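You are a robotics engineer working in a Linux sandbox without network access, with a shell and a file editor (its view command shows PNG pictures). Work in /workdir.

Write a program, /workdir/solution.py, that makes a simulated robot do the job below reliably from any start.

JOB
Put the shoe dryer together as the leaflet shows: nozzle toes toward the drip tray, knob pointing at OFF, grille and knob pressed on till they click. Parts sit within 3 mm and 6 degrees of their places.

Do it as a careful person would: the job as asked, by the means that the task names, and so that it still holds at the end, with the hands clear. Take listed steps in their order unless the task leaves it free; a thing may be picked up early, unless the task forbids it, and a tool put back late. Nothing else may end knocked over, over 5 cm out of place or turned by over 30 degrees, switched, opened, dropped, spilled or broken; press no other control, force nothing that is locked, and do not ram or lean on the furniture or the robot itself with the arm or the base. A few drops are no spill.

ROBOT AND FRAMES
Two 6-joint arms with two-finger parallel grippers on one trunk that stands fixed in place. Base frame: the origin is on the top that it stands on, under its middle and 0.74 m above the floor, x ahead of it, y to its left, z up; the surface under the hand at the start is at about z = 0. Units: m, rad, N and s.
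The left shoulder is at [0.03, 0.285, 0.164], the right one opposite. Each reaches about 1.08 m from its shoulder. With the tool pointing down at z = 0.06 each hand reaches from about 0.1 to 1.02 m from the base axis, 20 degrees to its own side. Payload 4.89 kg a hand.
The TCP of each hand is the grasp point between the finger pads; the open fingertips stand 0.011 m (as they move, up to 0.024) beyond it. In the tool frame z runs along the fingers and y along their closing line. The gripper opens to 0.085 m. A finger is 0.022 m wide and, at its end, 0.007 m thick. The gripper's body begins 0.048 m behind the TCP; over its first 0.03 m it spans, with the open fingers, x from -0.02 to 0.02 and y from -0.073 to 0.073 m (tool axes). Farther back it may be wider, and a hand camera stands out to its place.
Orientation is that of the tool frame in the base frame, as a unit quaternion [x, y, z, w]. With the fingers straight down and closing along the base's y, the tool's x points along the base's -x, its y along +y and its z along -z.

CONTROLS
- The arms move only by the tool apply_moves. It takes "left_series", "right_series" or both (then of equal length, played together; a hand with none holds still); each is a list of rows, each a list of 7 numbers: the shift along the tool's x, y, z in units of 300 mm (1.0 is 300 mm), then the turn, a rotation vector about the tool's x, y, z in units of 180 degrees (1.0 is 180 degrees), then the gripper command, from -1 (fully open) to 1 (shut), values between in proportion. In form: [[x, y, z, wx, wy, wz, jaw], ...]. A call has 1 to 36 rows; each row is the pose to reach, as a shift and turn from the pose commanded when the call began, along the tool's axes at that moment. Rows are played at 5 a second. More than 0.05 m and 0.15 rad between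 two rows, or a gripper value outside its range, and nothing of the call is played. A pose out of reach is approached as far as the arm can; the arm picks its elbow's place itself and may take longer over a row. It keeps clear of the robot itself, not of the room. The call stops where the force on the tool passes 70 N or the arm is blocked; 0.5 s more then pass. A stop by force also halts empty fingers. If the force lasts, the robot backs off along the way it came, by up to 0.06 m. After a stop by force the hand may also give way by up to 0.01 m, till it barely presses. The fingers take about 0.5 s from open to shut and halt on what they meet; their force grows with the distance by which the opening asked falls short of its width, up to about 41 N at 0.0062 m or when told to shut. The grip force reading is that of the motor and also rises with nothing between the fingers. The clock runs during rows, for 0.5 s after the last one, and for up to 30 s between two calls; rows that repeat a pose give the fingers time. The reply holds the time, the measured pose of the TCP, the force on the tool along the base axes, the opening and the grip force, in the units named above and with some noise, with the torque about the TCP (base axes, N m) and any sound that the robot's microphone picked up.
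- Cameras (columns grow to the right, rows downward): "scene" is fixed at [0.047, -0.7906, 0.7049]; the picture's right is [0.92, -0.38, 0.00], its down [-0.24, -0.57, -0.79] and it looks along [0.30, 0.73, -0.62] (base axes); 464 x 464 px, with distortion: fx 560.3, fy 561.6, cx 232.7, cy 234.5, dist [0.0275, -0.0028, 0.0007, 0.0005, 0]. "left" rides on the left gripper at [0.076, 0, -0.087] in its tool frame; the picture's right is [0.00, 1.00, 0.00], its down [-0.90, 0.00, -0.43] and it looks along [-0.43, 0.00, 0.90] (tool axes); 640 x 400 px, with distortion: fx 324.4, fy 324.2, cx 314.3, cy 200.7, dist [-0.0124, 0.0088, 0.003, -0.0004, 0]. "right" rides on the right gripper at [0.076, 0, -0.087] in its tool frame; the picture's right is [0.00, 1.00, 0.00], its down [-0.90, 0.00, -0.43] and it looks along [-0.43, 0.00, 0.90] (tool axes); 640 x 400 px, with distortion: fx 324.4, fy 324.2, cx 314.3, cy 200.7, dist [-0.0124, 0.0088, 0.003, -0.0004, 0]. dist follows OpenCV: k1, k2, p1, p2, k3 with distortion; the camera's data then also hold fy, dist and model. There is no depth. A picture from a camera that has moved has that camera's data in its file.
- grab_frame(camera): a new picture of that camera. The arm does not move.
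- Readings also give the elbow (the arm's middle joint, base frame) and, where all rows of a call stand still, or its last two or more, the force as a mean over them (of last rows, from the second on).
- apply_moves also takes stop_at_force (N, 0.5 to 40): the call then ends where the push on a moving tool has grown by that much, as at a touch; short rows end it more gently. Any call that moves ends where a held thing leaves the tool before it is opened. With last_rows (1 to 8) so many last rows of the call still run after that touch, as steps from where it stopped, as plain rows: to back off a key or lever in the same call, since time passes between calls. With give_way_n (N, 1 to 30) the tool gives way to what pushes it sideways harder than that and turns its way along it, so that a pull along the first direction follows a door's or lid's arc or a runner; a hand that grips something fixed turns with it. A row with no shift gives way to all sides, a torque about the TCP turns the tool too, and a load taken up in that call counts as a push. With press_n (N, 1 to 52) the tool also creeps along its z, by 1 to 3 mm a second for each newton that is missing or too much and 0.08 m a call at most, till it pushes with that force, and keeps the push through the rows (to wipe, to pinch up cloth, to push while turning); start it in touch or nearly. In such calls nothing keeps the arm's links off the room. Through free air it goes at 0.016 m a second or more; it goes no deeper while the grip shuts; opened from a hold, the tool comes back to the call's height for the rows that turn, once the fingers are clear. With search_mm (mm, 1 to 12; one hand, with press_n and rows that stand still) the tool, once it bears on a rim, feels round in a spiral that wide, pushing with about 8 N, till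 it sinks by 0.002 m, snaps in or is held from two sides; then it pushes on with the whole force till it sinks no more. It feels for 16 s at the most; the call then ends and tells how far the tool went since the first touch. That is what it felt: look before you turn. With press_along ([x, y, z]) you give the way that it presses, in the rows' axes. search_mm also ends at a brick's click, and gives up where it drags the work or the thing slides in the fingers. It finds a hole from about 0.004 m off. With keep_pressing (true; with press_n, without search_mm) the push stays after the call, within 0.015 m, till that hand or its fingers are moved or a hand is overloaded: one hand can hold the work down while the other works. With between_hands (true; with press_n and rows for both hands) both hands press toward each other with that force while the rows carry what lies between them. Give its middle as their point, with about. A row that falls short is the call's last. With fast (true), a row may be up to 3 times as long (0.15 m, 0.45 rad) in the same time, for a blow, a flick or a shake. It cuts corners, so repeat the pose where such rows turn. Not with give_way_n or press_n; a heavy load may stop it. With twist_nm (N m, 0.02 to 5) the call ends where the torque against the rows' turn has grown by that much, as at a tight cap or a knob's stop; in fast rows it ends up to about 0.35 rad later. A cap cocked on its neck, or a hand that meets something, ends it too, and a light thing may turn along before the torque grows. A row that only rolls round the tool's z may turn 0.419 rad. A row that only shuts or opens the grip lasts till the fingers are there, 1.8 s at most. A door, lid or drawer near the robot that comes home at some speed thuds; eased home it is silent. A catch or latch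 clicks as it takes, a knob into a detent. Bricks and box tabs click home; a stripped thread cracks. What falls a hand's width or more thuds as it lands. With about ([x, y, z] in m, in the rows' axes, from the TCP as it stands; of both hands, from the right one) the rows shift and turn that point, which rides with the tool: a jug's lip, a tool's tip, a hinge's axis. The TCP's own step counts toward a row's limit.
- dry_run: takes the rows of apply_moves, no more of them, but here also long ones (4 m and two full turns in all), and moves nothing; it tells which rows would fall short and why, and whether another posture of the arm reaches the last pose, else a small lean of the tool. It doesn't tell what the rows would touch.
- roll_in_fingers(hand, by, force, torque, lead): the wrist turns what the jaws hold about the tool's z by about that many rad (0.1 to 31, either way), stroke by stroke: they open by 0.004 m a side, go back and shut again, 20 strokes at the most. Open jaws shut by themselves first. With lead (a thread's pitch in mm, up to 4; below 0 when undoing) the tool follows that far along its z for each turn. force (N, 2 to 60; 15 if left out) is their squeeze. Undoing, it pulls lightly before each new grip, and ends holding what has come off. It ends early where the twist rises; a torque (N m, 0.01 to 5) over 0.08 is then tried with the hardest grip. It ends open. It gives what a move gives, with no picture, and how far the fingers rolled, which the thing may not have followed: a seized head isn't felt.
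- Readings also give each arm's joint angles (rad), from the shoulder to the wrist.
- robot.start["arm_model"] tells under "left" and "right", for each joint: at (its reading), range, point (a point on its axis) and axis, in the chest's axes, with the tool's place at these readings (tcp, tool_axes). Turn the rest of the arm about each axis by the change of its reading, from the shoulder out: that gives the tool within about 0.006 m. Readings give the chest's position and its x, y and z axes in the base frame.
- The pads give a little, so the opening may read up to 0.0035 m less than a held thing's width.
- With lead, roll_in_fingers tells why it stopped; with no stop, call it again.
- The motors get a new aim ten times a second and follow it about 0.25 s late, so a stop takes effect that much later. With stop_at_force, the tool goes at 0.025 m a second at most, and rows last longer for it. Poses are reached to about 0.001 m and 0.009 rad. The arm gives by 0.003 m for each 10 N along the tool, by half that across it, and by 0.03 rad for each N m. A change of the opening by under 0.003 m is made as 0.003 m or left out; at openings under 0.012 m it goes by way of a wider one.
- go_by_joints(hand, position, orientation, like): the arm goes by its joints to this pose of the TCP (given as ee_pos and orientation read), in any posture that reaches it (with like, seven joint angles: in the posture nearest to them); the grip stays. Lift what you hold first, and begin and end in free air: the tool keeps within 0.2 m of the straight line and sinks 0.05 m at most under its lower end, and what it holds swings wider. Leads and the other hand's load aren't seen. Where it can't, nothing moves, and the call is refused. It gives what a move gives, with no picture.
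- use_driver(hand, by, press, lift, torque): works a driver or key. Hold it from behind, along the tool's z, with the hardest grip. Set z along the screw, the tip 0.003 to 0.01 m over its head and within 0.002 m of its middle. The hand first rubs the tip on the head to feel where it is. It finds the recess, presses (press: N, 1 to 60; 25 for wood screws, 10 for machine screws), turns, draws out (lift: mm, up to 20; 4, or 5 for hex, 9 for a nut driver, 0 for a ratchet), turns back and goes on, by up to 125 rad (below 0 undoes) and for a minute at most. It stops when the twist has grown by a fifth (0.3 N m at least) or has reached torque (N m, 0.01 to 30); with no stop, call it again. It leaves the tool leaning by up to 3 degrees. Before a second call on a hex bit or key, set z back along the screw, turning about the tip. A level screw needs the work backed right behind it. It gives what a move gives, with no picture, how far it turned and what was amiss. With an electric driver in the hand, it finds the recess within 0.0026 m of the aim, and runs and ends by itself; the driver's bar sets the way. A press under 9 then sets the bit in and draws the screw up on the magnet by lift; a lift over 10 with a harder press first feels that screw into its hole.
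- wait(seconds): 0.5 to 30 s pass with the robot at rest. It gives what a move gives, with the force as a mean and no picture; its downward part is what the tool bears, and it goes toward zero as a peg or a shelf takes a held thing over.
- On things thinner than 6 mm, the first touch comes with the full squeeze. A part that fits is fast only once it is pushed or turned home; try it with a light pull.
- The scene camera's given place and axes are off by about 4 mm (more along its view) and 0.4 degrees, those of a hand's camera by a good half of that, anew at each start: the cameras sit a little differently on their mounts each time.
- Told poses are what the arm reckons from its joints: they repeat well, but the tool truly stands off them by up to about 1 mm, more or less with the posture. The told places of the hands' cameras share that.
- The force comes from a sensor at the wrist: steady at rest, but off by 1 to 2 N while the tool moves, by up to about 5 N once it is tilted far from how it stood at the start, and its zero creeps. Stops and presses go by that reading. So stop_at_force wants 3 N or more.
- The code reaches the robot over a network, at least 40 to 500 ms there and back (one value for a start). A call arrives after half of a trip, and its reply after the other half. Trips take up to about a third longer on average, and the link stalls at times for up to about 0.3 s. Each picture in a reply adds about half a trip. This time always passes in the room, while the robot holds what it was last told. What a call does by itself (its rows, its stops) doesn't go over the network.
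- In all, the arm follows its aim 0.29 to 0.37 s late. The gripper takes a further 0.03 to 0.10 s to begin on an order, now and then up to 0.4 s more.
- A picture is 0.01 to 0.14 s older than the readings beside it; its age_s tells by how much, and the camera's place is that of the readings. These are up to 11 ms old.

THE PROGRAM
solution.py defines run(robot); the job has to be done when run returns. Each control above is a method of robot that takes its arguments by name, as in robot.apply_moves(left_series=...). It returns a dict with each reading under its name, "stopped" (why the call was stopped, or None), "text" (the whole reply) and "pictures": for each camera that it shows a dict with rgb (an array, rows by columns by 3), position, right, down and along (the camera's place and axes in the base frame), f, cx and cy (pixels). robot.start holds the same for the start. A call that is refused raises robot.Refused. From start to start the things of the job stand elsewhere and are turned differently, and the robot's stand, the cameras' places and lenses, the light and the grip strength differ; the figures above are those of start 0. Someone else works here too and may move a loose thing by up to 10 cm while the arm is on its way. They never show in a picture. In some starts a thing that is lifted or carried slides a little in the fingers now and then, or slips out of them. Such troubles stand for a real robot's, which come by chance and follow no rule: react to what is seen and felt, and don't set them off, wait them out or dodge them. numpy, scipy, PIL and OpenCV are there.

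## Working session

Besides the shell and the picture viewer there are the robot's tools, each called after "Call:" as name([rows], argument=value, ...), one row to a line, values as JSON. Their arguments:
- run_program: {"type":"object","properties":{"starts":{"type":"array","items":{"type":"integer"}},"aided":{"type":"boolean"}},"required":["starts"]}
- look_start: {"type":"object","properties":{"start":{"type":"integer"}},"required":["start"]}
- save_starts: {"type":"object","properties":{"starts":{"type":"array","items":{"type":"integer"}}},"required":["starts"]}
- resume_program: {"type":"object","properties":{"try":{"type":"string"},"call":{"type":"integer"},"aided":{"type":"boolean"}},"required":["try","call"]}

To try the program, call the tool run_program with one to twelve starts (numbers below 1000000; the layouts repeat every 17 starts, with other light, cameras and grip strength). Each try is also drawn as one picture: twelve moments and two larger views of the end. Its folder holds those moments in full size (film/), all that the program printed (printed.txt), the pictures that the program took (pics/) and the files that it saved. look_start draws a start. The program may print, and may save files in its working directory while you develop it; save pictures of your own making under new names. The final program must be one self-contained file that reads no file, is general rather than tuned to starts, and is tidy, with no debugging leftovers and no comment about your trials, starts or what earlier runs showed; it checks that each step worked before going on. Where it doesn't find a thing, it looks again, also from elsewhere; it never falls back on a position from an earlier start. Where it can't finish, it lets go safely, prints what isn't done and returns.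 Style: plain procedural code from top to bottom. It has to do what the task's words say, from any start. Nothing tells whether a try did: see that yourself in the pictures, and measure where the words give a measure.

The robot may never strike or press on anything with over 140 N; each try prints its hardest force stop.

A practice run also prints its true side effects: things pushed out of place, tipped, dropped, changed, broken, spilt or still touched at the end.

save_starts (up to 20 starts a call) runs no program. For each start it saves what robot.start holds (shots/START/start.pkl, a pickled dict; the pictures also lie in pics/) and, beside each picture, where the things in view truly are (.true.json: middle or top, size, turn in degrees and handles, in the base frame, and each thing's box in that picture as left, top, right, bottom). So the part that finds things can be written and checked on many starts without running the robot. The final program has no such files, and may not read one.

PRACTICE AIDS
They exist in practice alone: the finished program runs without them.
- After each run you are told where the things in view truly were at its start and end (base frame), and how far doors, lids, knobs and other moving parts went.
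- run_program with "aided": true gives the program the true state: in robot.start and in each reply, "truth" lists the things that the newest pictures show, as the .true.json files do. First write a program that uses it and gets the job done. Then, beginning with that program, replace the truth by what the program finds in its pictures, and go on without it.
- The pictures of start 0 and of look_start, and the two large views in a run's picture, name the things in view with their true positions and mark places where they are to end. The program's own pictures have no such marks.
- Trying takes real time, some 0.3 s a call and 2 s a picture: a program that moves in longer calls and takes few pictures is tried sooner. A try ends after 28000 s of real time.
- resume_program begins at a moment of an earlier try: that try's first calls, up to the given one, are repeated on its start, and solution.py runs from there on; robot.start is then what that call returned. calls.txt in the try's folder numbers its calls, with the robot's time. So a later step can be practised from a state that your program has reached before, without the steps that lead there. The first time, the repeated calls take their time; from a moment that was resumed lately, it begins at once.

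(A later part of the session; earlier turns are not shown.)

```bash
cd /workdir; sed -n 343,372p dev/p1_arm.py; sed -n 1,165p dev/p7_job.py
```

```text
def follow(hand, path):
    """Moves the arm along a way in joint space."""
    poses = []
    for start, end in zip(path, path[1:]):
        line = np.linspace(start, end, 60)
        tools = arm_shape(hand, line)[0]
        shifts = np.linalg.norm(np.diff(tools[:, :3, 3], axis=0), axis=1) / 0.04
        spins = Rotation.from_matrix(tools[1:, :3, :3] @ np.swapaxes(tools[:-1, :3, :3], 1, 2)).magnitude() / 0.135
        swings = np.abs(np.diff(line, axis=0)).max(1) / 0.16
        rows = np.r_[0, np.cumsum(np.max([shifts, spins, swings], 0) + 1e-9)]
        marks = np.interp(np.linspace(0, rows[-1], int(rows[-1]) + 2)[1:], rows, np.linspace(0, 1, 60))
        poses += list(arm_shape(hand, start + np.r_[marks, 1.0][:, None] * (end - start))[0])
    stopped = play(hand, poses, arm_shape(hand, path[0])[0][0])
    if stopped:
        raise Trouble(f"the {hand} arm was stopped on its way: {stopped}")
    if np.linalg.norm(tool_now(hand)[:3, 3] - poses[-1][:3, 3]) > 0.01:
        raise Trouble(f"the {hand} arm fell short of its aim")


def set_jaws(hand, opening):
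    state["jaw"][hand] = float(np.clip(1 - 2 * opening / FULL_OPEN, -1, 1))
    play(hand, [tool_now(hand)] * 2)


def model_joints(hand):
    """The joint angles at which the arm model gives the measured tool pose."""
    joints = joints_for(hand, tool_now(hand))[0]
    return joints if np.abs(joints - joints_now(hand)).max() < 0.05 else joints_now(hand)


# ---------------------------------------------------------------- handling parts

# The seats in the leaflet's order: the kind of part, its place in the body's frame, how far above
# that place it enters, and the number of the seat whose part carries it.
SEATS = [("filter", (-0.07, 0, 0.022), 0.038, None), ("wheel", (0, 0, 0.022), 0.038, None),
         ("knob", (0.07, -0.01, 0.06), 0.011, None), ("grille", (0, 0, 0.054), 0.007, None),
         ("tray", (0, -0.09, 0.014), 0.011, None),
         ("tube", (0.12, 0, 0.06), 0.02, None), ("tube", (-0.12, 0, 0.06), 0.02, None),
         ("tube", (0.12, 0, 0.135), 0.02, 5), ("tube", (-0.12, 0, 0.135), 0.02, 6),
         ("nozzle", (0.12, 0, 0.21), 0.02, 7), ("nozzle", (-0.12, 0, 0.21), 0.02, 8)]
CLICKING = ("knob", "grille")


def part_in(number):
    return next((thing for thing in state["things"] if thing.get("seat") == number), None)


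def next_seat():
    return next((number for number in range(len(SEATS)) if not part_in(number)), len(SEATS))


def seat_pose(number):
    """Where the part of this seat belongs: in the body, or on the tube that carries it."""
    _, place, _, carrier = SEATS[number]
    pose = state["body"]["pose"] @ shift(*place)
    if carrier is not None and part_in(carrier):
        pose[:2, 3] = carry(part_in(carrier)["pose"], [0, 0, 0.075])[:2]
    return pose


def nearest_alike(kind, seat, pose):
    """The seat, turned into that one of its equal poses which lies nearest to the given pose."""
    angle = heading(inverse(seat) @ pose)
    period = 360 if kind == "knob" else KINDS[kind][1]
    return seat @ turn("z", period * round(angle / period) if period else angle)


def foot(kind, pose):
    """The corners of a part's underside."""
    _, _, half_x, half_y, *_ = BULK[kind][0]
    return carry(pose, ring(half_x, half_y, 0) if KINDS[kind][1] else circle(half_x, 0, facets=4))


def held_pose(hand):
    return tool_now(hand) @ state["held"][hand]["in hand"]


def check_hold(hand):
    """Raises Trouble, with the part noted as lost, if it is no longer between the fingers."""
    part = state["held"].get(hand)
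    if part and not max(part["width"] - 0.006, 0.0012) < opening_now(hand) < part["width"] + 0.008:
        part["pose"] = held_pose(hand)
        del state["held"][hand]
        lose(part)
        raise Trouble(f"the {part['kind']} is not in the fingers")


def note_grip(hand):
    """Measures where the part sits in the fingers while it still stands, and keeps that view to compare with."""
    part = state["held"][hand]
    view = dict(take_view(hand), tool=np.eye(4), load=[])
    fit = fit_model([view], MODELS[part["kind"]], part["in hand"], (0.0001, 0.0001, 1e-6, 0.0005, 1e-6, 0.001))
    if fit["seen"] > 0.25 and fit["support"] < 0.15:
        set_jaws(hand, min(part["width"] + 0.012, FULL_OPEN))
        check_hold(hand)
    part["in hand"] = aim_pointer([view], fit["pose"], ()) if part["kind"] == "knob" and is_upright(part["pose"]) else fit["pose"]
    part["as gripped"] = part["in hand"], view


def take(part, plan):
    """Goes over the part, looks at it once more, grips it and lifts it."""
    hand, kind = plan["hand"], part["kind"]
    set_jaws(hand, plan["opening"])
    if not go(hand, shift(z=RISE) @ part["pose"] @ plan["tool"], RISE):
        raise Trouble(f"no way to the {kind}")
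    view = take_view(hand)
    recheck([view], part)
    on_table = part["pose"][2, 3] < 0.008 or not is_upright(part["pose"])
    fit = fit_thing([view], kind, part["pose"], things_but(part), spread=None if on_table else (0.002, 0.002, 0.0002, 0.005, 0.005, 0.03))
    if fit["seen"] > 0.3 and fit["support"] < 0.5:
        lose(part)
        raise Trouble(f"the {kind} is not where it was")
    if fit["seen"] > 0.3:
        moved = np.linalg.norm(foot(kind, fit["pose"]) - foot(kind, part["pose"]), axis=1).max()
        part["pose"] = fit["pose"]
        if moved > 0.007:
            raise Trouble(f"the {kind} has moved")
    if state["lost"]:
        raise Trouble("something has been moved")
    tool = part["pose"] @ plan["tool"]
    glide(hand, shift(z=RISE - 0.015) @ tool)
    if glide(hand, shift(z=0.004) @ tool, 0.005, stop_at_force=6) or glide(hand, tool, 0.002, stop_at_force=6):
        lose(part)
        raise Trouble(f"the fingers met something on their way down to the {kind}")
    set_jaws(hand, 0)
    hold = inverse(tool_now(hand)) @ part["pose"]
    part.update({"in hand": shift(y=(inverse(plan["tool"])[1, 3] - hold[1, 3])) @ hold, "width": plan["width"], "seat": None})
    state["held"][hand] = part
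    check_hold(hand)
    note_grip(hand)
    start = tool_now(hand)
    stopped = glide(hand, shift(z=0.04 if not on_table else 0.012) @ start, 0.004, stop_at_force=12)
    check_hold(hand)
    if stopped:
        raise Trouble(f"the {kind} does not come up")
    glide(hand, shift(z=RISE) @ start, 0.025)
    check_hold(hand)


def let_go(hand):
    """Opens the fingers a little and lifts the hand clear."""
    part = state["held"][hand]
    part["pose"] = held_pose(hand)
    del state["held"][hand], part["as gripped"]
    set_jaws(hand, min(part["width"] + 0.012, FULL_OPEN))
    start = tool_now(hand)
    play(hand, [shift(z=height) @ start for height in (0.003, 0.008, 0.015, 0.025, 0.04, 0.065, 0.095, RISE, RISE)])


def slip_in_view(part, view):
    """The pose in the fingers at which the edges that the part had at the grip best meet those in this view.

    Also gives how well they meet there, and how well at the pose that is known so far.
    """
    gripped, first_view = part["as gripped"]
    first, now = (edge_profiles(dict(first_view, image=one["image"]), NEAR_MODELS[part["kind"]], gripped, (), span)
                  for one, span in ((first_view, 3), (view, 60)))
    rows = np.arange(len(first["merit"]))
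    best = np.argmax((first["merit"] + 0.5 * first["sharp"]) / (1 + (first["offsets"] / 2) ** 2), 1)
    pad = shift(z=tip_reach(part["width"]) - 0.004)
    stir = first["slope"] @ np.array([[0, 0, 0.001, 0, 0, 0], difference(pad @ turn("y", 1) @ inverse(pad) @ gripped, gripped)]).T
    weights = np.minimum(np.linalg.norm(stir, axis=1) / 1.5, 1) ** 2 * (first["sharp"][rows, best] > 0.5)
    offsets = np.arange(-60, 60.1, 0.25)
    shown = np.array([(np.minimum(sharp / 0.5, 1)[:, None] * np.exp(-((places[:, None] - offsets) / 0.85) ** 2)).max(0)
                      for places, sharp in zip(now["offsets"], now["sharp"])])

    def agreement(poses, asides):
        points = first["local"] @ np.swapaxes(poses[:, :3, :3], 1, 2) + poses[:, None, :3, 3]
        places = ((project(first_view, points)[0] - first["pixels"]) * first["normal"]).sum(-1) + first["offsets"][rows, best]
        columns = (np.clip((places + aside * first["slope"][:, 0] + 60.125) * 4, 0, len(offsets) - 1).astype(int) for aside in asides)
        return np.array([shown[rows, column] @ weights for column in columns]) / max(weights.sum(), 1)

    asides, slides, swings = np.arange(-0.003, 0.0031, 0.00025), np.arange(-0.011, 0.021, 0.00025), np.arange(-12, 12.1, 0.5)
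    swung = np.array([pad @ turn("y", swing) @ inverse(pad) @ gripped for swing in swings])
    poses = np.array([shift(z=slide) @ swung for slide in slides])
    scores = agreement(poses.reshape(-1, 4, 4), asides).reshape(len(asides), len(slides), len(swings))
    scores -= 50 * np.abs(asides)[:, None, None] + 4 * np.abs(slides)[:, None] + 0.012 * np.abs(swings)
    aside, slide, swing = np.unravel_index(scores.argmax(), scores.shape)
    return shift(asides[aside]) @ poses[slide, swing], scores.max(), agreement(part["in hand"][None], [0])[0, 0]


def measure_held(hand, view):
    """Finds whether the part has slid or swung between the pads."""
    part = state["held"][hand]
    pose, score, score_unmoved = slip_in_view(part, view)
    if score < 0.3:
        raise Trouble(f"the {part['kind']} can't be made out in the fingers")
    if score_unmoved < 0.65 * score:
        part["in hand"] = pose
        if abs(difference(pose, part["as gripped"][0])[4]) > np.radians(6 if part["kind"] == "tray" else 3.5):
            raise Trouble(f"the {part['kind']} has swung in the fingers")
    view["load"] = [{"kind": part["kind"], "pose": view["tool"] @ part["in hand"]}]
```

```bash
cd /workdir; cat dev/p3_things.py; cat dev/p5_plan.py
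```

```text
# ---------------------------------------------------------------- the things

def slanted_ring(back, front, half_x, rounding):
    """A cross-section of the nozzle between a point (y, z) on its back and one on its front."""
    (y, z), (dy, dz) = np.add(back, front) / 2, np.subtract(back, front)
    half_y = np.hypot(dy, dz) / 2
    section = ring(half_x, half_y, 0, min(rounding, half_y - 1e-4), facets=3)
    return carry(shift(0, y, z) @ turn("x", np.degrees(np.arctan2(dz, dy))), section)


NOZZLE_RINGS = [ring(0.018, 0.026, z, 0.0097, facets=3) for z in (0, 0.024)] + [
    slanted_ring(row[:2], row[2:4], *row[4:]) for row in 0.001 * np.array([
        (20.75, 44.35, -25.1, 41.8, 19.6, 11.4), (12.0, 65.0, -28.85, 55.6, 20.2, 13.3),
        (-2.1, 82.1, -32.5, 67.3, 20.8, 12.1), (-17.6, 93.1, -40.2, 74.9, 19.4, 10.9),
        (-33.25, 97.9, -46.55, 79.7, 18.2, 9.0), (-42.9, 98.1, -51.1, 84.2, 14.5, 7.2),
        (-50.0, 96.5, -54.2, 87.25, 9.75, 4.6)])]
NOZZLE_SOLIDS = [(lower, upper, "blue", False) for lower, upper in zip(NOZZLE_RINGS, NOZZLE_RINGS[1:])]

LEAFLET_FACE = shift(0, -0.0964, 0.0065) @ turn("x", 60) @ shift(y=0.1495)

MODELS = {
    "leaflet": build_model([(*(carry(LEAFLET_FACE, ring(0.2097, 0.1495, z)) for z in (-0.005, 0)), "light", False)]),
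    "leaflet foot": build_model([prism(ring(0.2097, 0.02, 0, y=-0.077), 0.005, "light")]),
    "body": build_model(
        [prism(ring(0.1598, 0.0598, 0.0045, 0.0118), 0.0594, "pale"), prism(ring(0.148, 0.0325, 0.002, y=-0.0875), 0.0244, "pale")]
        + [prism(ring(0.0145, 0.0225, 0.06, 0.0062, x=x), 0.077, "dark") for x in (0.12, -0.12)],
        [(ring(0.00736, 0.0354, 0.0595, x=-0.07), "dark"), (circle(0.0359, 0.0595), "dark")]),
    "filter": build_model([prism(ring(0.00695, 0.0347, 0), 0.0535, "green", True)]),
    "wheel": build_model([prism(circle(0.032, 0), 0.0029, "red"), prism(circle(0.008, 0.0029, facets=20), 0.0266, "any", True)]),
    "knob": build_model([prism(circle(0.0153, 0, facets=28), 0.0182, "dark")], [(ring(0.0016, 0.007, 0.0197, y=0.008), "light")]),
    "grille": build_model(
        [prism(circle(0.035, 0), 0.005, "dark"), prism(circle(0.0409, 0.005), 0.0097, "dark"),
         prism(circle(0.0091, 0.0097, facets=20), 0.023, "any")], [(circle(0.0328, 0.0098), "any")]),
    "tray": build_model([(ring(0.1297, 0.0223, 0, 0.005), ring(0.13, 0.0223, 0.0208, 0.005), "blue", False)]),
    "tube": build_model(
        [prism(ring(0.018, 0.026, 0, 0.0099), 0.075, "slate", True), prism(ring(0.01465, 0.0226, 0.075, 0.0062), 0.0908, "slate"),
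         (ring(0.01465, 0.0226, 0.0908, 0.0062), ring(0.0124, 0.0202, 0.095, 0.0041), "slate", False)],
        [(ring(0.01185, 0.0199, 0.0951, 0.0036), "dark")]),
    "nozzle": build_model(NOZZLE_SOLIDS),
}

# From as near as the fingers, the nozzle's vents show too.
NEAR_MODELS = dict(MODELS, nozzle=build_model(NOZZLE_SOLIDS, [
    (carry(shift(0, y, z) @ turn("x", -slope), ring(0.0102, 0.0011, 0)), "dark") for y, z, slope in (
        (0.0152, 0.0574, 65), (0.0095, 0.0681, 55), (0.0022, 0.0768, 48), (-0.0058, 0.0848, 38), (-0.0153, 0.0912, 28), (-0.025, 0.0956, 18))]))

POINTER = build_model([prism(ring(0.0016, 0.007, 0.0196, y=0.008), 0.0197, "light")])

# For each kind: its colour class, the turn after which it looks the same (0 if it is round),
# and the directions in its own frame that point up when it rests on the table, upright first.
KINDS = {
    "body": ("grey", 360, [(0, 0, 1)]),
    "leaflet": ("not table", 360, [(0, 0, 1)]),
    "leaflet foot": ("not table", 360, [(0, 0, 1)]),
    "tray": ("blue", 180, [(0, 0, 1), (0, 1, 0)]),
    "nozzle": ("blue", 360, [(0, 0, 1), (1, 0, 0.03), (-1, 0, 0.03), (0, 0.952, 0.306), (0, -0.92, -0.39)]),
    "wheel": ("red", 0, [(0, 0, 1)]),
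    "filter": ("green", 180, [(0, 0, 1), (1, 0, 0), (0, 1, 0)]),
    "grille": ("dark", 0, [(0, 0, 1)]),
    "tube": ("dark", 180, [(0, 0, 1), (1, 0, 0), (0, 1, 0), (0, 0, -1)]),
    "knob": ("dark", 0, [(0, 0, 1), (1, 0, 0)]),
}


def resting(kind, up):
    """The pose of a thing that rests on the table with its middle over the origin."""
    pose = np.eye(4)
    pose[:3, :3] = Rotation.align_vectors([UP], [unit(np.array(up, float))])[0].as_matrix()
    corners = carry(pose, MODELS[kind]["corners"])
    return shift(*-(corners.min(0) + corners.max(0))[:2] / 2, 0 if up[2] == 1 else -corners[:, 2].min()) @ pose


def model_distance(kind, pose, points):
    """About how far the points lie outside the thing; below zero inside it."""
    hulls = MODELS[kind]["hulls"]
    local = carry(inverse(pose), points)
    return np.min([(local @ hull[:, :3].T - hull[:, 3]).max(-1) for hull in hulls], 0)


def middle(thing):
    return carry(thing["pose"], MODELS[thing["kind"]]["middle"])


def is_upright(pose):
    return pose[2, 2] > 0.98

# ---------------------------------------------------------------- planning grips

# Rounded prisms (x, y, half x, half y, low, high, rounding) that wrap each kind of thing.
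BULK = {
    "body": [(0, 0, 0.16, 0.06, 0, 0.06, 0.012), (0, -0.086, 0.148, 0.034, 0, 0.025, 0),
             (0.12, 0, 0.015, 0.023, 0, 0.08, 0.006), (-0.12, 0, 0.015, 0.023, 0, 0.08, 0.006)],
    "leaflet": [(0, 0, 0.21, 0.097, 0, 0.012, 0), (0, 0.047, 0.21, 0.05, 0, 0.16, 0)],
    "filter": [(0, 0, 0.007, 0.035, 0, 0.054, 0)],
    "wheel": [(0, 0, 0.032, 0.032, 0, 0.014, 0.032), (0, 0, 0.008, 0.008, 0.01, 0.027, 0.008)],
    "knob": [(0, 0, 0.016, 0.016, 0, 0.021, 0.016)],
    "grille": [(0, 0, 0.041, 0.041, 0, 0.01, 0.041), (0, 0, 0.009, 0.009, 0.006, 0.024, 0.009)],
    "tray": [(0, 0, 0.13, 0.0225, 0, 0.022, 0.003)],
    "tube": [(0, 0, 0.018, 0.026, 0, 0.095, 0.009)],
    "nozzle": [(0, -0.001, 0.02, 0.027, 0, 0.07, 0.009), (0, -0.024, 0.021, 0.03, 0.058, 0.099, 0.009)],
}
ACROSS, ALONG, ENDS = [(1, 0, 0), (-1, 0, 0)], [(0, 1, 0), (0, -1, 0)], [(0, 0, 1), (0, 0, -1)]
AROUND = [(np.cos(angle), np.sin(angle), 0) for angle in np.radians(np.arange(0, 360, 15))]

# Where the fingers can take a part: the point, the closing lines, the width there, how far the fingertips
# go past the point, how low they may go while the part stands, and how well the grip serves to fit the part.
PINCHES = {
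    "filter": [((0, 0, 0.048), ACROSS, 0.014, 0.007, 0, 1), ((0, 0, 0.036), ACROSS, 0.014, 0.006, 0, 0),
               ((0, 0, 0.034), ALONG, 0.0695, 0.005, 0, 0), ((0, 0, 0.027), ENDS, 0.0535, 0.005, 0, 0)],
    "wheel": [((0, 0, 0.022), AROUND, 0.016, 0.006, 0.015, 1)],
    "knob": [((0, 0, 0.011), AROUND, 0.031, 0.007, 0, 1)],
    "grille": [((0, 0, 0.019), AROUND, 0.018, 0.005, 0.012, 1)],
    "tray": [((x, y, 0.018), [(0, way, 0)], 0.003, 0.0055, 0.005, float(x != 0))
             for x, way in ((0.05, -1), (-0.05, 1), (0, 1), (0, -1)) for y in (0.021, -0.021)]
    + [((x, 0, 0.012), ALONG, 0.045, 0.006, 0, 0) for x in (0.05, 0, -0.05)],
    "tube": [((0, 0, 0.062), ACROSS, 0.036, 0.012, 0, 1), ((0, 0, 0.062), ALONG, 0.052, 0.012, 0, 0.5),
             ((0, 0, 0.045), ACROSS, 0.036, 0.008, 0, 0), ((0, 0, 0.045), ALONG, 0.052, 0.008, 0, 0)],
    "nozzle": [((0, -0.011, 0.064), ACROSS, 0.041, 0.015, 0, 1), ((0, 0, 0.02), ALONG, 0.052, 0.005, 0, 0)],
}
RISE = 0.12
COLUMN = np.array([0, 0.012, 0.03, 0.055, 0.085, RISE])
CLUTTER = block(shift(), 1.0, 1.0, -0.1, 0.098)
HOME = {hand: np.array([-0.2 if hand == "right" else 0.0, -0.12, 1.62, 1.94, np.pi / 2, 0.0]) for hand in HANDS}
PARKS = np.array([(pan, lift, elbow, lift + elbow + 0.8, np.pi / 2, 0) for pan in (-0.7, 0, 0.3, 0.65, 1.0)
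                  for lift, elbow in ((-0.05, 1.2), (-0.4, 1.3), (0.3, 0.7))])


def blocks_of(thing, berth=0.002):
    blocks = [block(thing["pose"] @ shift(x, y), *size, berth) for x, y, *size in BULK[thing["kind"]]]
    if thing["kind"] == "leaflet":
        blocks.append(block(thing["pose"] @ LEAFLET_FACE, 0.21, 0.15, -0.008, 0, 0, berth + 0.003))
    return blocks


def things_but(*left_out):
    """The things that stand about, without the given ones and those in a hand."""
    return [thing for thing in state["things"] if not any(thing is one for one in (*left_out, *state["held"].values()))]


def obstacles(*left_out):
    return [piece for thing in things_but(*left_out) for piece in blocks_of(thing)] + state["unknown"]


def part_balls(kind, pose):
    """Balls (x, y, z, radius) that fill a part at this pose."""
    balls = []
    for x, y, half_x, half_y, low, high, rounding in BULK[kind]:
        half = np.array([half_x, half_y, (high - low) / 2])
        radius = max(half.min(), 0.008)
        rows = [np.linspace(-1, 1, int(np.ceil(size / radius * 0.9))) * (size - radius) if size > radius * 1.12 else [0] for size in half]
        points = np.stack(np.meshgrid(*rows), -1).reshape(-1, 3) + [x, y, (low + high) / 2]
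        points = points[block_distance(block(shift(x, y), half_x, half_y, -1, 1, rounding), points) < -0.5 * radius]
        balls.append(np.c_[carry(pose, points), np.full(len(points), 1.15 * radius)])
    return np.concatenate(balls)


def load_balls(hand):
    part = state["held"].get(hand)
    return part_balls(part["kind"], part["in hand"]) if part else None


def grips_on(part, tilts):
    """The grips that the part offers as it lies, each with the tool's pose in the part's frame."""
    pose, grips = part["pose"], []
    for point, lines, width, depth, lowest, merit in PINCHES[part["kind"]]:
        site = carry(pose, point)
        floor = max(0.002, pose[2, 3] + lowest if is_upright(pose) else 0)
        for line in np.array(lines) @ pose[:3, :3].T:
            if abs(line[2]) > 0.25:
                continue
            frame = shift(*site)
            frame[:3, 2] = -pose[:3, 2] if is_upright(pose) else unit(line * line[2] - UP)
            frame[:3, :2] = np.c_[np.cross(line, frame[:3, 2]), line]
            for tilt in tilts:
                slant = np.radians(abs(tilt))
                reach = min(depth, (site[2] - floor - 0.011 * np.sin(slant)) / np.cos(slant))
                tool = frame @ turn("y", tilt) @ shift(z=reach - tip_reach(width))
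                palm = hand_balls(width)
                palm = palm[palm[:, 3] > 0.012]
                if reach > -0.005 and (model_distance(part["kind"], pose, carry(tool, palm[:, :3])) > palm[:, 3] - 0.002).all():
                    grips.append({"tool": inverse(pose) @ tool, "width": width, "tilt": tilt,
                                  "merit": merit * (tilt == 0 and is_upright(pose))})
    return grips


def column_joints(hand, tools, heights=COLUMN):
    """Joint angles for each tool pose at each of the heights above it."""
    lifted = np.array([shift(z=height) for height in heights]) @ np.reshape(tools, (-1, 1, 4, 4))
    return joints_for(hand, lifted).reshape(len(lifted), len(heights), 6)


def parks_for(hand):
    """The postures in which the arm can wait, with its balls in each."""
    parks = np.r_[HOME[hand][None], PARKS]
    parks = parks[clearance(hand, parks, obstacles() + [CLUTTER], FULL_OPEN) > 0.004]
    return [(joints, whole_arm(hand, joints)) for joints in parks]


def arm_gap(hand, joints, other_arm, loads=None):
    """For each row of joint angles, the gap that this arm and its load leave to the balls of the other arm."""
    tools, links = arm_shape(hand, joints)
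    grip = hand_balls(FULL_OPEN)
    grip = grip[grip[:, 3] > 0.009]
    points = np.concatenate([links, grip[:, :3] @ np.swapaxes(tools[:, :3, :3], 1, 2) + tools[:, None, :3, 3]], 1)
    gaps = ball_distance(points, np.r_[LINK_RADII + 0.006, grip[:, 3] + 0.003], other_arm) - 0.021
    return gaps if loads is None else np.minimum(gaps, ball_distance(loads[..., :3], loads[0, :, 3], other_arm) - 0.008)


def column_room(hand, tools, opening, blocks, kind, poses):
    """For each tool pose, the room that is left on the way straight up from it, the other arm making way.

    The hand lifts a part of the given kind from the pose that goes with that tool pose.
    """
    joints = column_joints(hand, tools)
    room = np.where(np.abs(np.diff(joints, axis=1)).max((1, 2)) < 0.5, 1.0, -1.0)
    for balked in state["balks"][hand]:
        room[np.abs((np.array(tools) - balked) * [1, 1, 1, 25]).max((1, 2)) < 0.5] = -1.0
    for level in range(len(COLUMN)):
        good = room > 0
        room[good] = np.minimum(room[good], clearance(hand, joints[good, level], blocks, opening))
    good = np.flatnonzero(room > 0)
    if len(good):
        rows, balls = joints[good][:, 1::2].reshape(-1, 6), part_balls(kind, np.eye(4))
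        loads = np.array([np.c_[carry(poses[k], balls[:, :3]) + height * UP, balls[:, 3]] for k in good for height in COLUMN[1::2]])
        own = arm_shape(hand, rows)[1][:, SHOULDER_BALLS]
        own = np.concatenate([own, np.broadcast_to(LINK_RADII[SHOULDER_BALLS, None], own.shape[:2] + (1,))], 2)
        own = (ball_distance(loads[..., :3], balls[:, 3], own) - 0.008).reshape(-1, 3).min(1)
        gaps = [arm_gap(hand, rows, parked, loads).reshape(-1, 3).min(1) for _, parked in parks_for(OTHER[hand])]
        room[good] = np.min([room[good], own, np.max(gaps, 0) - 0.004], 0)
    return room


def picks(hand, part, grips, blocks):
    """Those of the grips with which this hand can take the part, each with its opening and its score."""
    usable = []
    for width in {grip["width"] for grip in grips}:
        waiting = [grip for grip in grips if grip["width"] == width]
        for spare, cost in ((0.024, 0.0), (0.011, 0.006)):
            if waiting:
                opening = min(width + spare, FULL_OPEN)
                tools = [part["pose"] @ grip["tool"] for grip in waiting]
                room = column_room(hand, tools, opening, blocks, part["kind"], [part["pose"]] * len(tools))
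                usable += [dict(grip, hand=hand, opening=opening, score=min(left, 0.012) - cost)
                           for grip, left in zip(waiting, room) if left > 0.001]
                waiting = [grip for grip, left in zip(waiting, room) if left <= 0.001]
    return usable


def turned_alike(kind, pose):
    """The poses in which a part sits as it does in the given one."""
    period = 360 if kind == "knob" else KINDS[kind][1] or 30
    return [pose @ turn("z", angle) for angle in range(0, 360, period)]


def awkwardness(hand, tools):
    """A small cost for far reaches, reaches across and a twisted wrist."""
    joints = joints_for(hand, tools)
    return 0.001 * (np.abs(joints[:, 5]) + np.abs(joints[:, 0]) + 2 * np.abs(joints[:, 2] - 1.9))


def plan_fitting(part, seat):
    """The best way to take the part from above and bring it to its seat with the same grip, or None."""
    grips = [grip for grip in grips_on(part, [0]) if grip["merit"]]
    under = [state["body"]] + [thing for thing in state["things"] if thing.get("seat") is not None and thing["kind"] != "nozzle"
                               and np.linalg.norm(thing["pose"][:2, 3] - seat[:2, 3]) < 0.02]
    at_seat = np.linalg.norm(part["pose"][:2, 3] - seat[:2, 3]) < 0.006 and part["pose"][2, 3] > 0.008
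    plans = []
    for hand in HANDS:
        usable = picks(hand, part, grips, obstacles(part, *under * int(at_seat)))
        options = [dict(grip, goal=goal) for grip in usable for goal in turned_alike(part["kind"], seat)
                   if part["kind"] != "tray" or (inverse(seat) @ goal @ grip["tool"])[1, 3] < 0]
        for width in {option["width"] for option in options}:
            group = [option for option in options if option["width"] == width]
            ends = np.array([option["goal"] @ option["tool"] for option in group])
            _, first, same = np.unique(np.round(ends.reshape(-1, 16), 1) + 0, axis=0, return_index=True, return_inverse=True)
            room = column_room(hand, ends[first], width + 0.012, obstacles(part, *under), part["kind"],
                               [group[k]["goal"] for k in first])[same.ravel()]
            costs = awkwardness(hand, ends) + awkwardness(hand, [part["pose"] @ option["tool"] for option in group])
            plans += [dict(option, score=option["score"] + min(left, 0.015) + 0.012 * option["merit"] - cost)
                      for option, left, cost in zip(group, room, costs) if left > 0.001]
    return max(plans, key=lambda plan: plan["score"], default=None)


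def free_spots(part):
    """Places on the table with room around them, the best first, each with its distance from the nearest thing."""
    grid = np.mgrid[0.12:state["far wall"] - 0.1:0.03, 0.08 - state["right edge"]:state["left wall"] - 0.1:0.03]
    spots = np.c_[grid.reshape(2, -1).T, np.zeros(grid[0].size)]
    room = np.min([block_distance(piece, spots + [0, 0, z]) for piece in FIXTURES + obstacles(part) for z in (0.005, 0.06)], 0)
    size = np.linalg.norm(MODELS[part["kind"]]["half"][:2])
    from_arms = np.linalg.norm(np.abs(spots[:, :2]) - ARM_ROOT[:2], axis=1)
    scores = np.minimum(room, size + 0.05) + 0.3 * np.minimum(from_arms, 0.32) - 0.06 * np.linalg.norm(spots - middle(part), axis=1)
    chosen = []
    for k in np.argsort(-scores):
        if room[k] > min(size, 0.04) + 0.008 and all(np.linalg.norm(spots[k] - spot) > 0.05 for spot in chosen):
            chosen.append(spots[k])
    return chosen[:14]


def new_rests(part, grip, ups):
    """The rests, about the origin, into which the part can be turned with this grip."""
    rests = []
    for up in ups:
        for same in turned_alike(part["kind"], np.eye(4)) if abs(up[2]) < 1 else [np.eye(4)]:
            rest = resting(part["kind"], up) @ same
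            tool = rest @ grip["tool"]
            if abs(tool[2, 1]) < 0.1 and tool[2, 2] < -0.5:
                rests.append(rest)
    return rests


def plan_setting_down(part, options, helps):
    """A free spot for the part, by one of the options (grips, each with a rest), such that helps() accepts its pose there."""
    blocks, balls = obstacles(part), part_balls(part["kind"], np.eye(4))
    for spot in free_spots(part) if options else ():
        plans = []
        for option in options:
            goals = np.array([shift(*spot) @ turn("z", yaw) @ option["rest"] for yaw in range(0, 360, 30)])
            points = np.array([carry(goal, balls[:, :3]) for goal in goals])
            x, y = points[..., 0], points[..., 1]
            gaps = [x + 0.04, state["far wall"] - x, state["left wall"] - y, state["right edge"] + y]
            gaps = (np.min(gaps + [block_distance(piece, points) for piece in FIXTURES + blocks], 0) - balls[:, 3]).min(1)
            goals, gaps = goals[gaps > 0.008], gaps[gaps > 0.008]
            if len(goals):
                tools, opening = goals @ option["tool"], min(option["width"] + 0.016, FULL_OPEN)
                room = column_room(option["hand"], tools, opening, blocks, part["kind"], goals)
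                plans += [dict(option, goal=goal, score=option["score"] + min(left, 0.012) + 0.3 * min(gap, 0.03) - cost)
                          for goal, left, gap, cost in zip(goals, room, gaps, awkwardness(option["hand"], tools)) if left > 0.001]
        for plan in sorted(plans, key=lambda plan: -plan["score"])[:9:3]:
            if helps(plan["goal"]):
                return plan
    return None


def plan_move(part, ups, helps):
    """A way to take the part and set it down in one of these rests, such that helps() accepts its new pose."""
    grips, options = grips_on(part, (0, 15, -15, 30, -30, 45, -45, 55, -55)), []
    for hand in HANDS:
        found = []
        for grip in picks(hand, part, grips, obstacles(part)):
            off_centre = np.linalg.norm(grip["tool"][:2, 3]) * (part["kind"] == "tray")
            for rest in new_rests(part, grip, ups):
                slant = max(np.arccos(np.clip(-(pose @ grip["tool"])[2, 2], -1, 1)) for pose in (part["pose"], rest))
                found.append(dict(grip, rest=rest, score=grip["score"] - 0.012 * slant - 0.03 * off_centre))
        options += sorted(found, key=lambda option: -option["score"])[:5]
    return plan_setting_down(part, options, helps)


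def with_pose(part, pose, question):
    """The answer to the question, asked as if the part stood at this pose."""
    now, part["pose"] = part["pose"], pose
    try:
        return question()
    finally:
        part["pose"] = now


def plan_help(part, seat):
    """A part, and a move for it, after which the given part is easier to fit; or None."""
    ups = KINDS[part["kind"]][2]

    def stand_up():
        return plan_move(part, ups[:1], lambda pose: with_pose(part, pose, lambda: plan_fitting(part, seat)))

    plan = stand_up()
    if not plan and not is_upright(part["pose"]):
        plan = plan_move(part, ups[1:3], lambda pose: with_pose(part, pose, stand_up))
    if plan:
        return part, plan
    loose = [thing for thing in things_but(part) if thing["kind"] in PINCHES and thing.get("seat") is None]
    gaps = [min(block_distance(piece, middle(part)) for piece in blocks_of(thing)) for thing in loose]
    for k in np.argsort(gaps)[:3]:
        near = loose[k]
        plan = plan_move(near, KINDS[near["kind"]][2][:1], lambda pose: np.linalg.norm(pose[:2, 3] - middle(part)[:2]) > 0.17)
        if gaps[k] < 0.14 and plan:
            return near, plan
    return None
```

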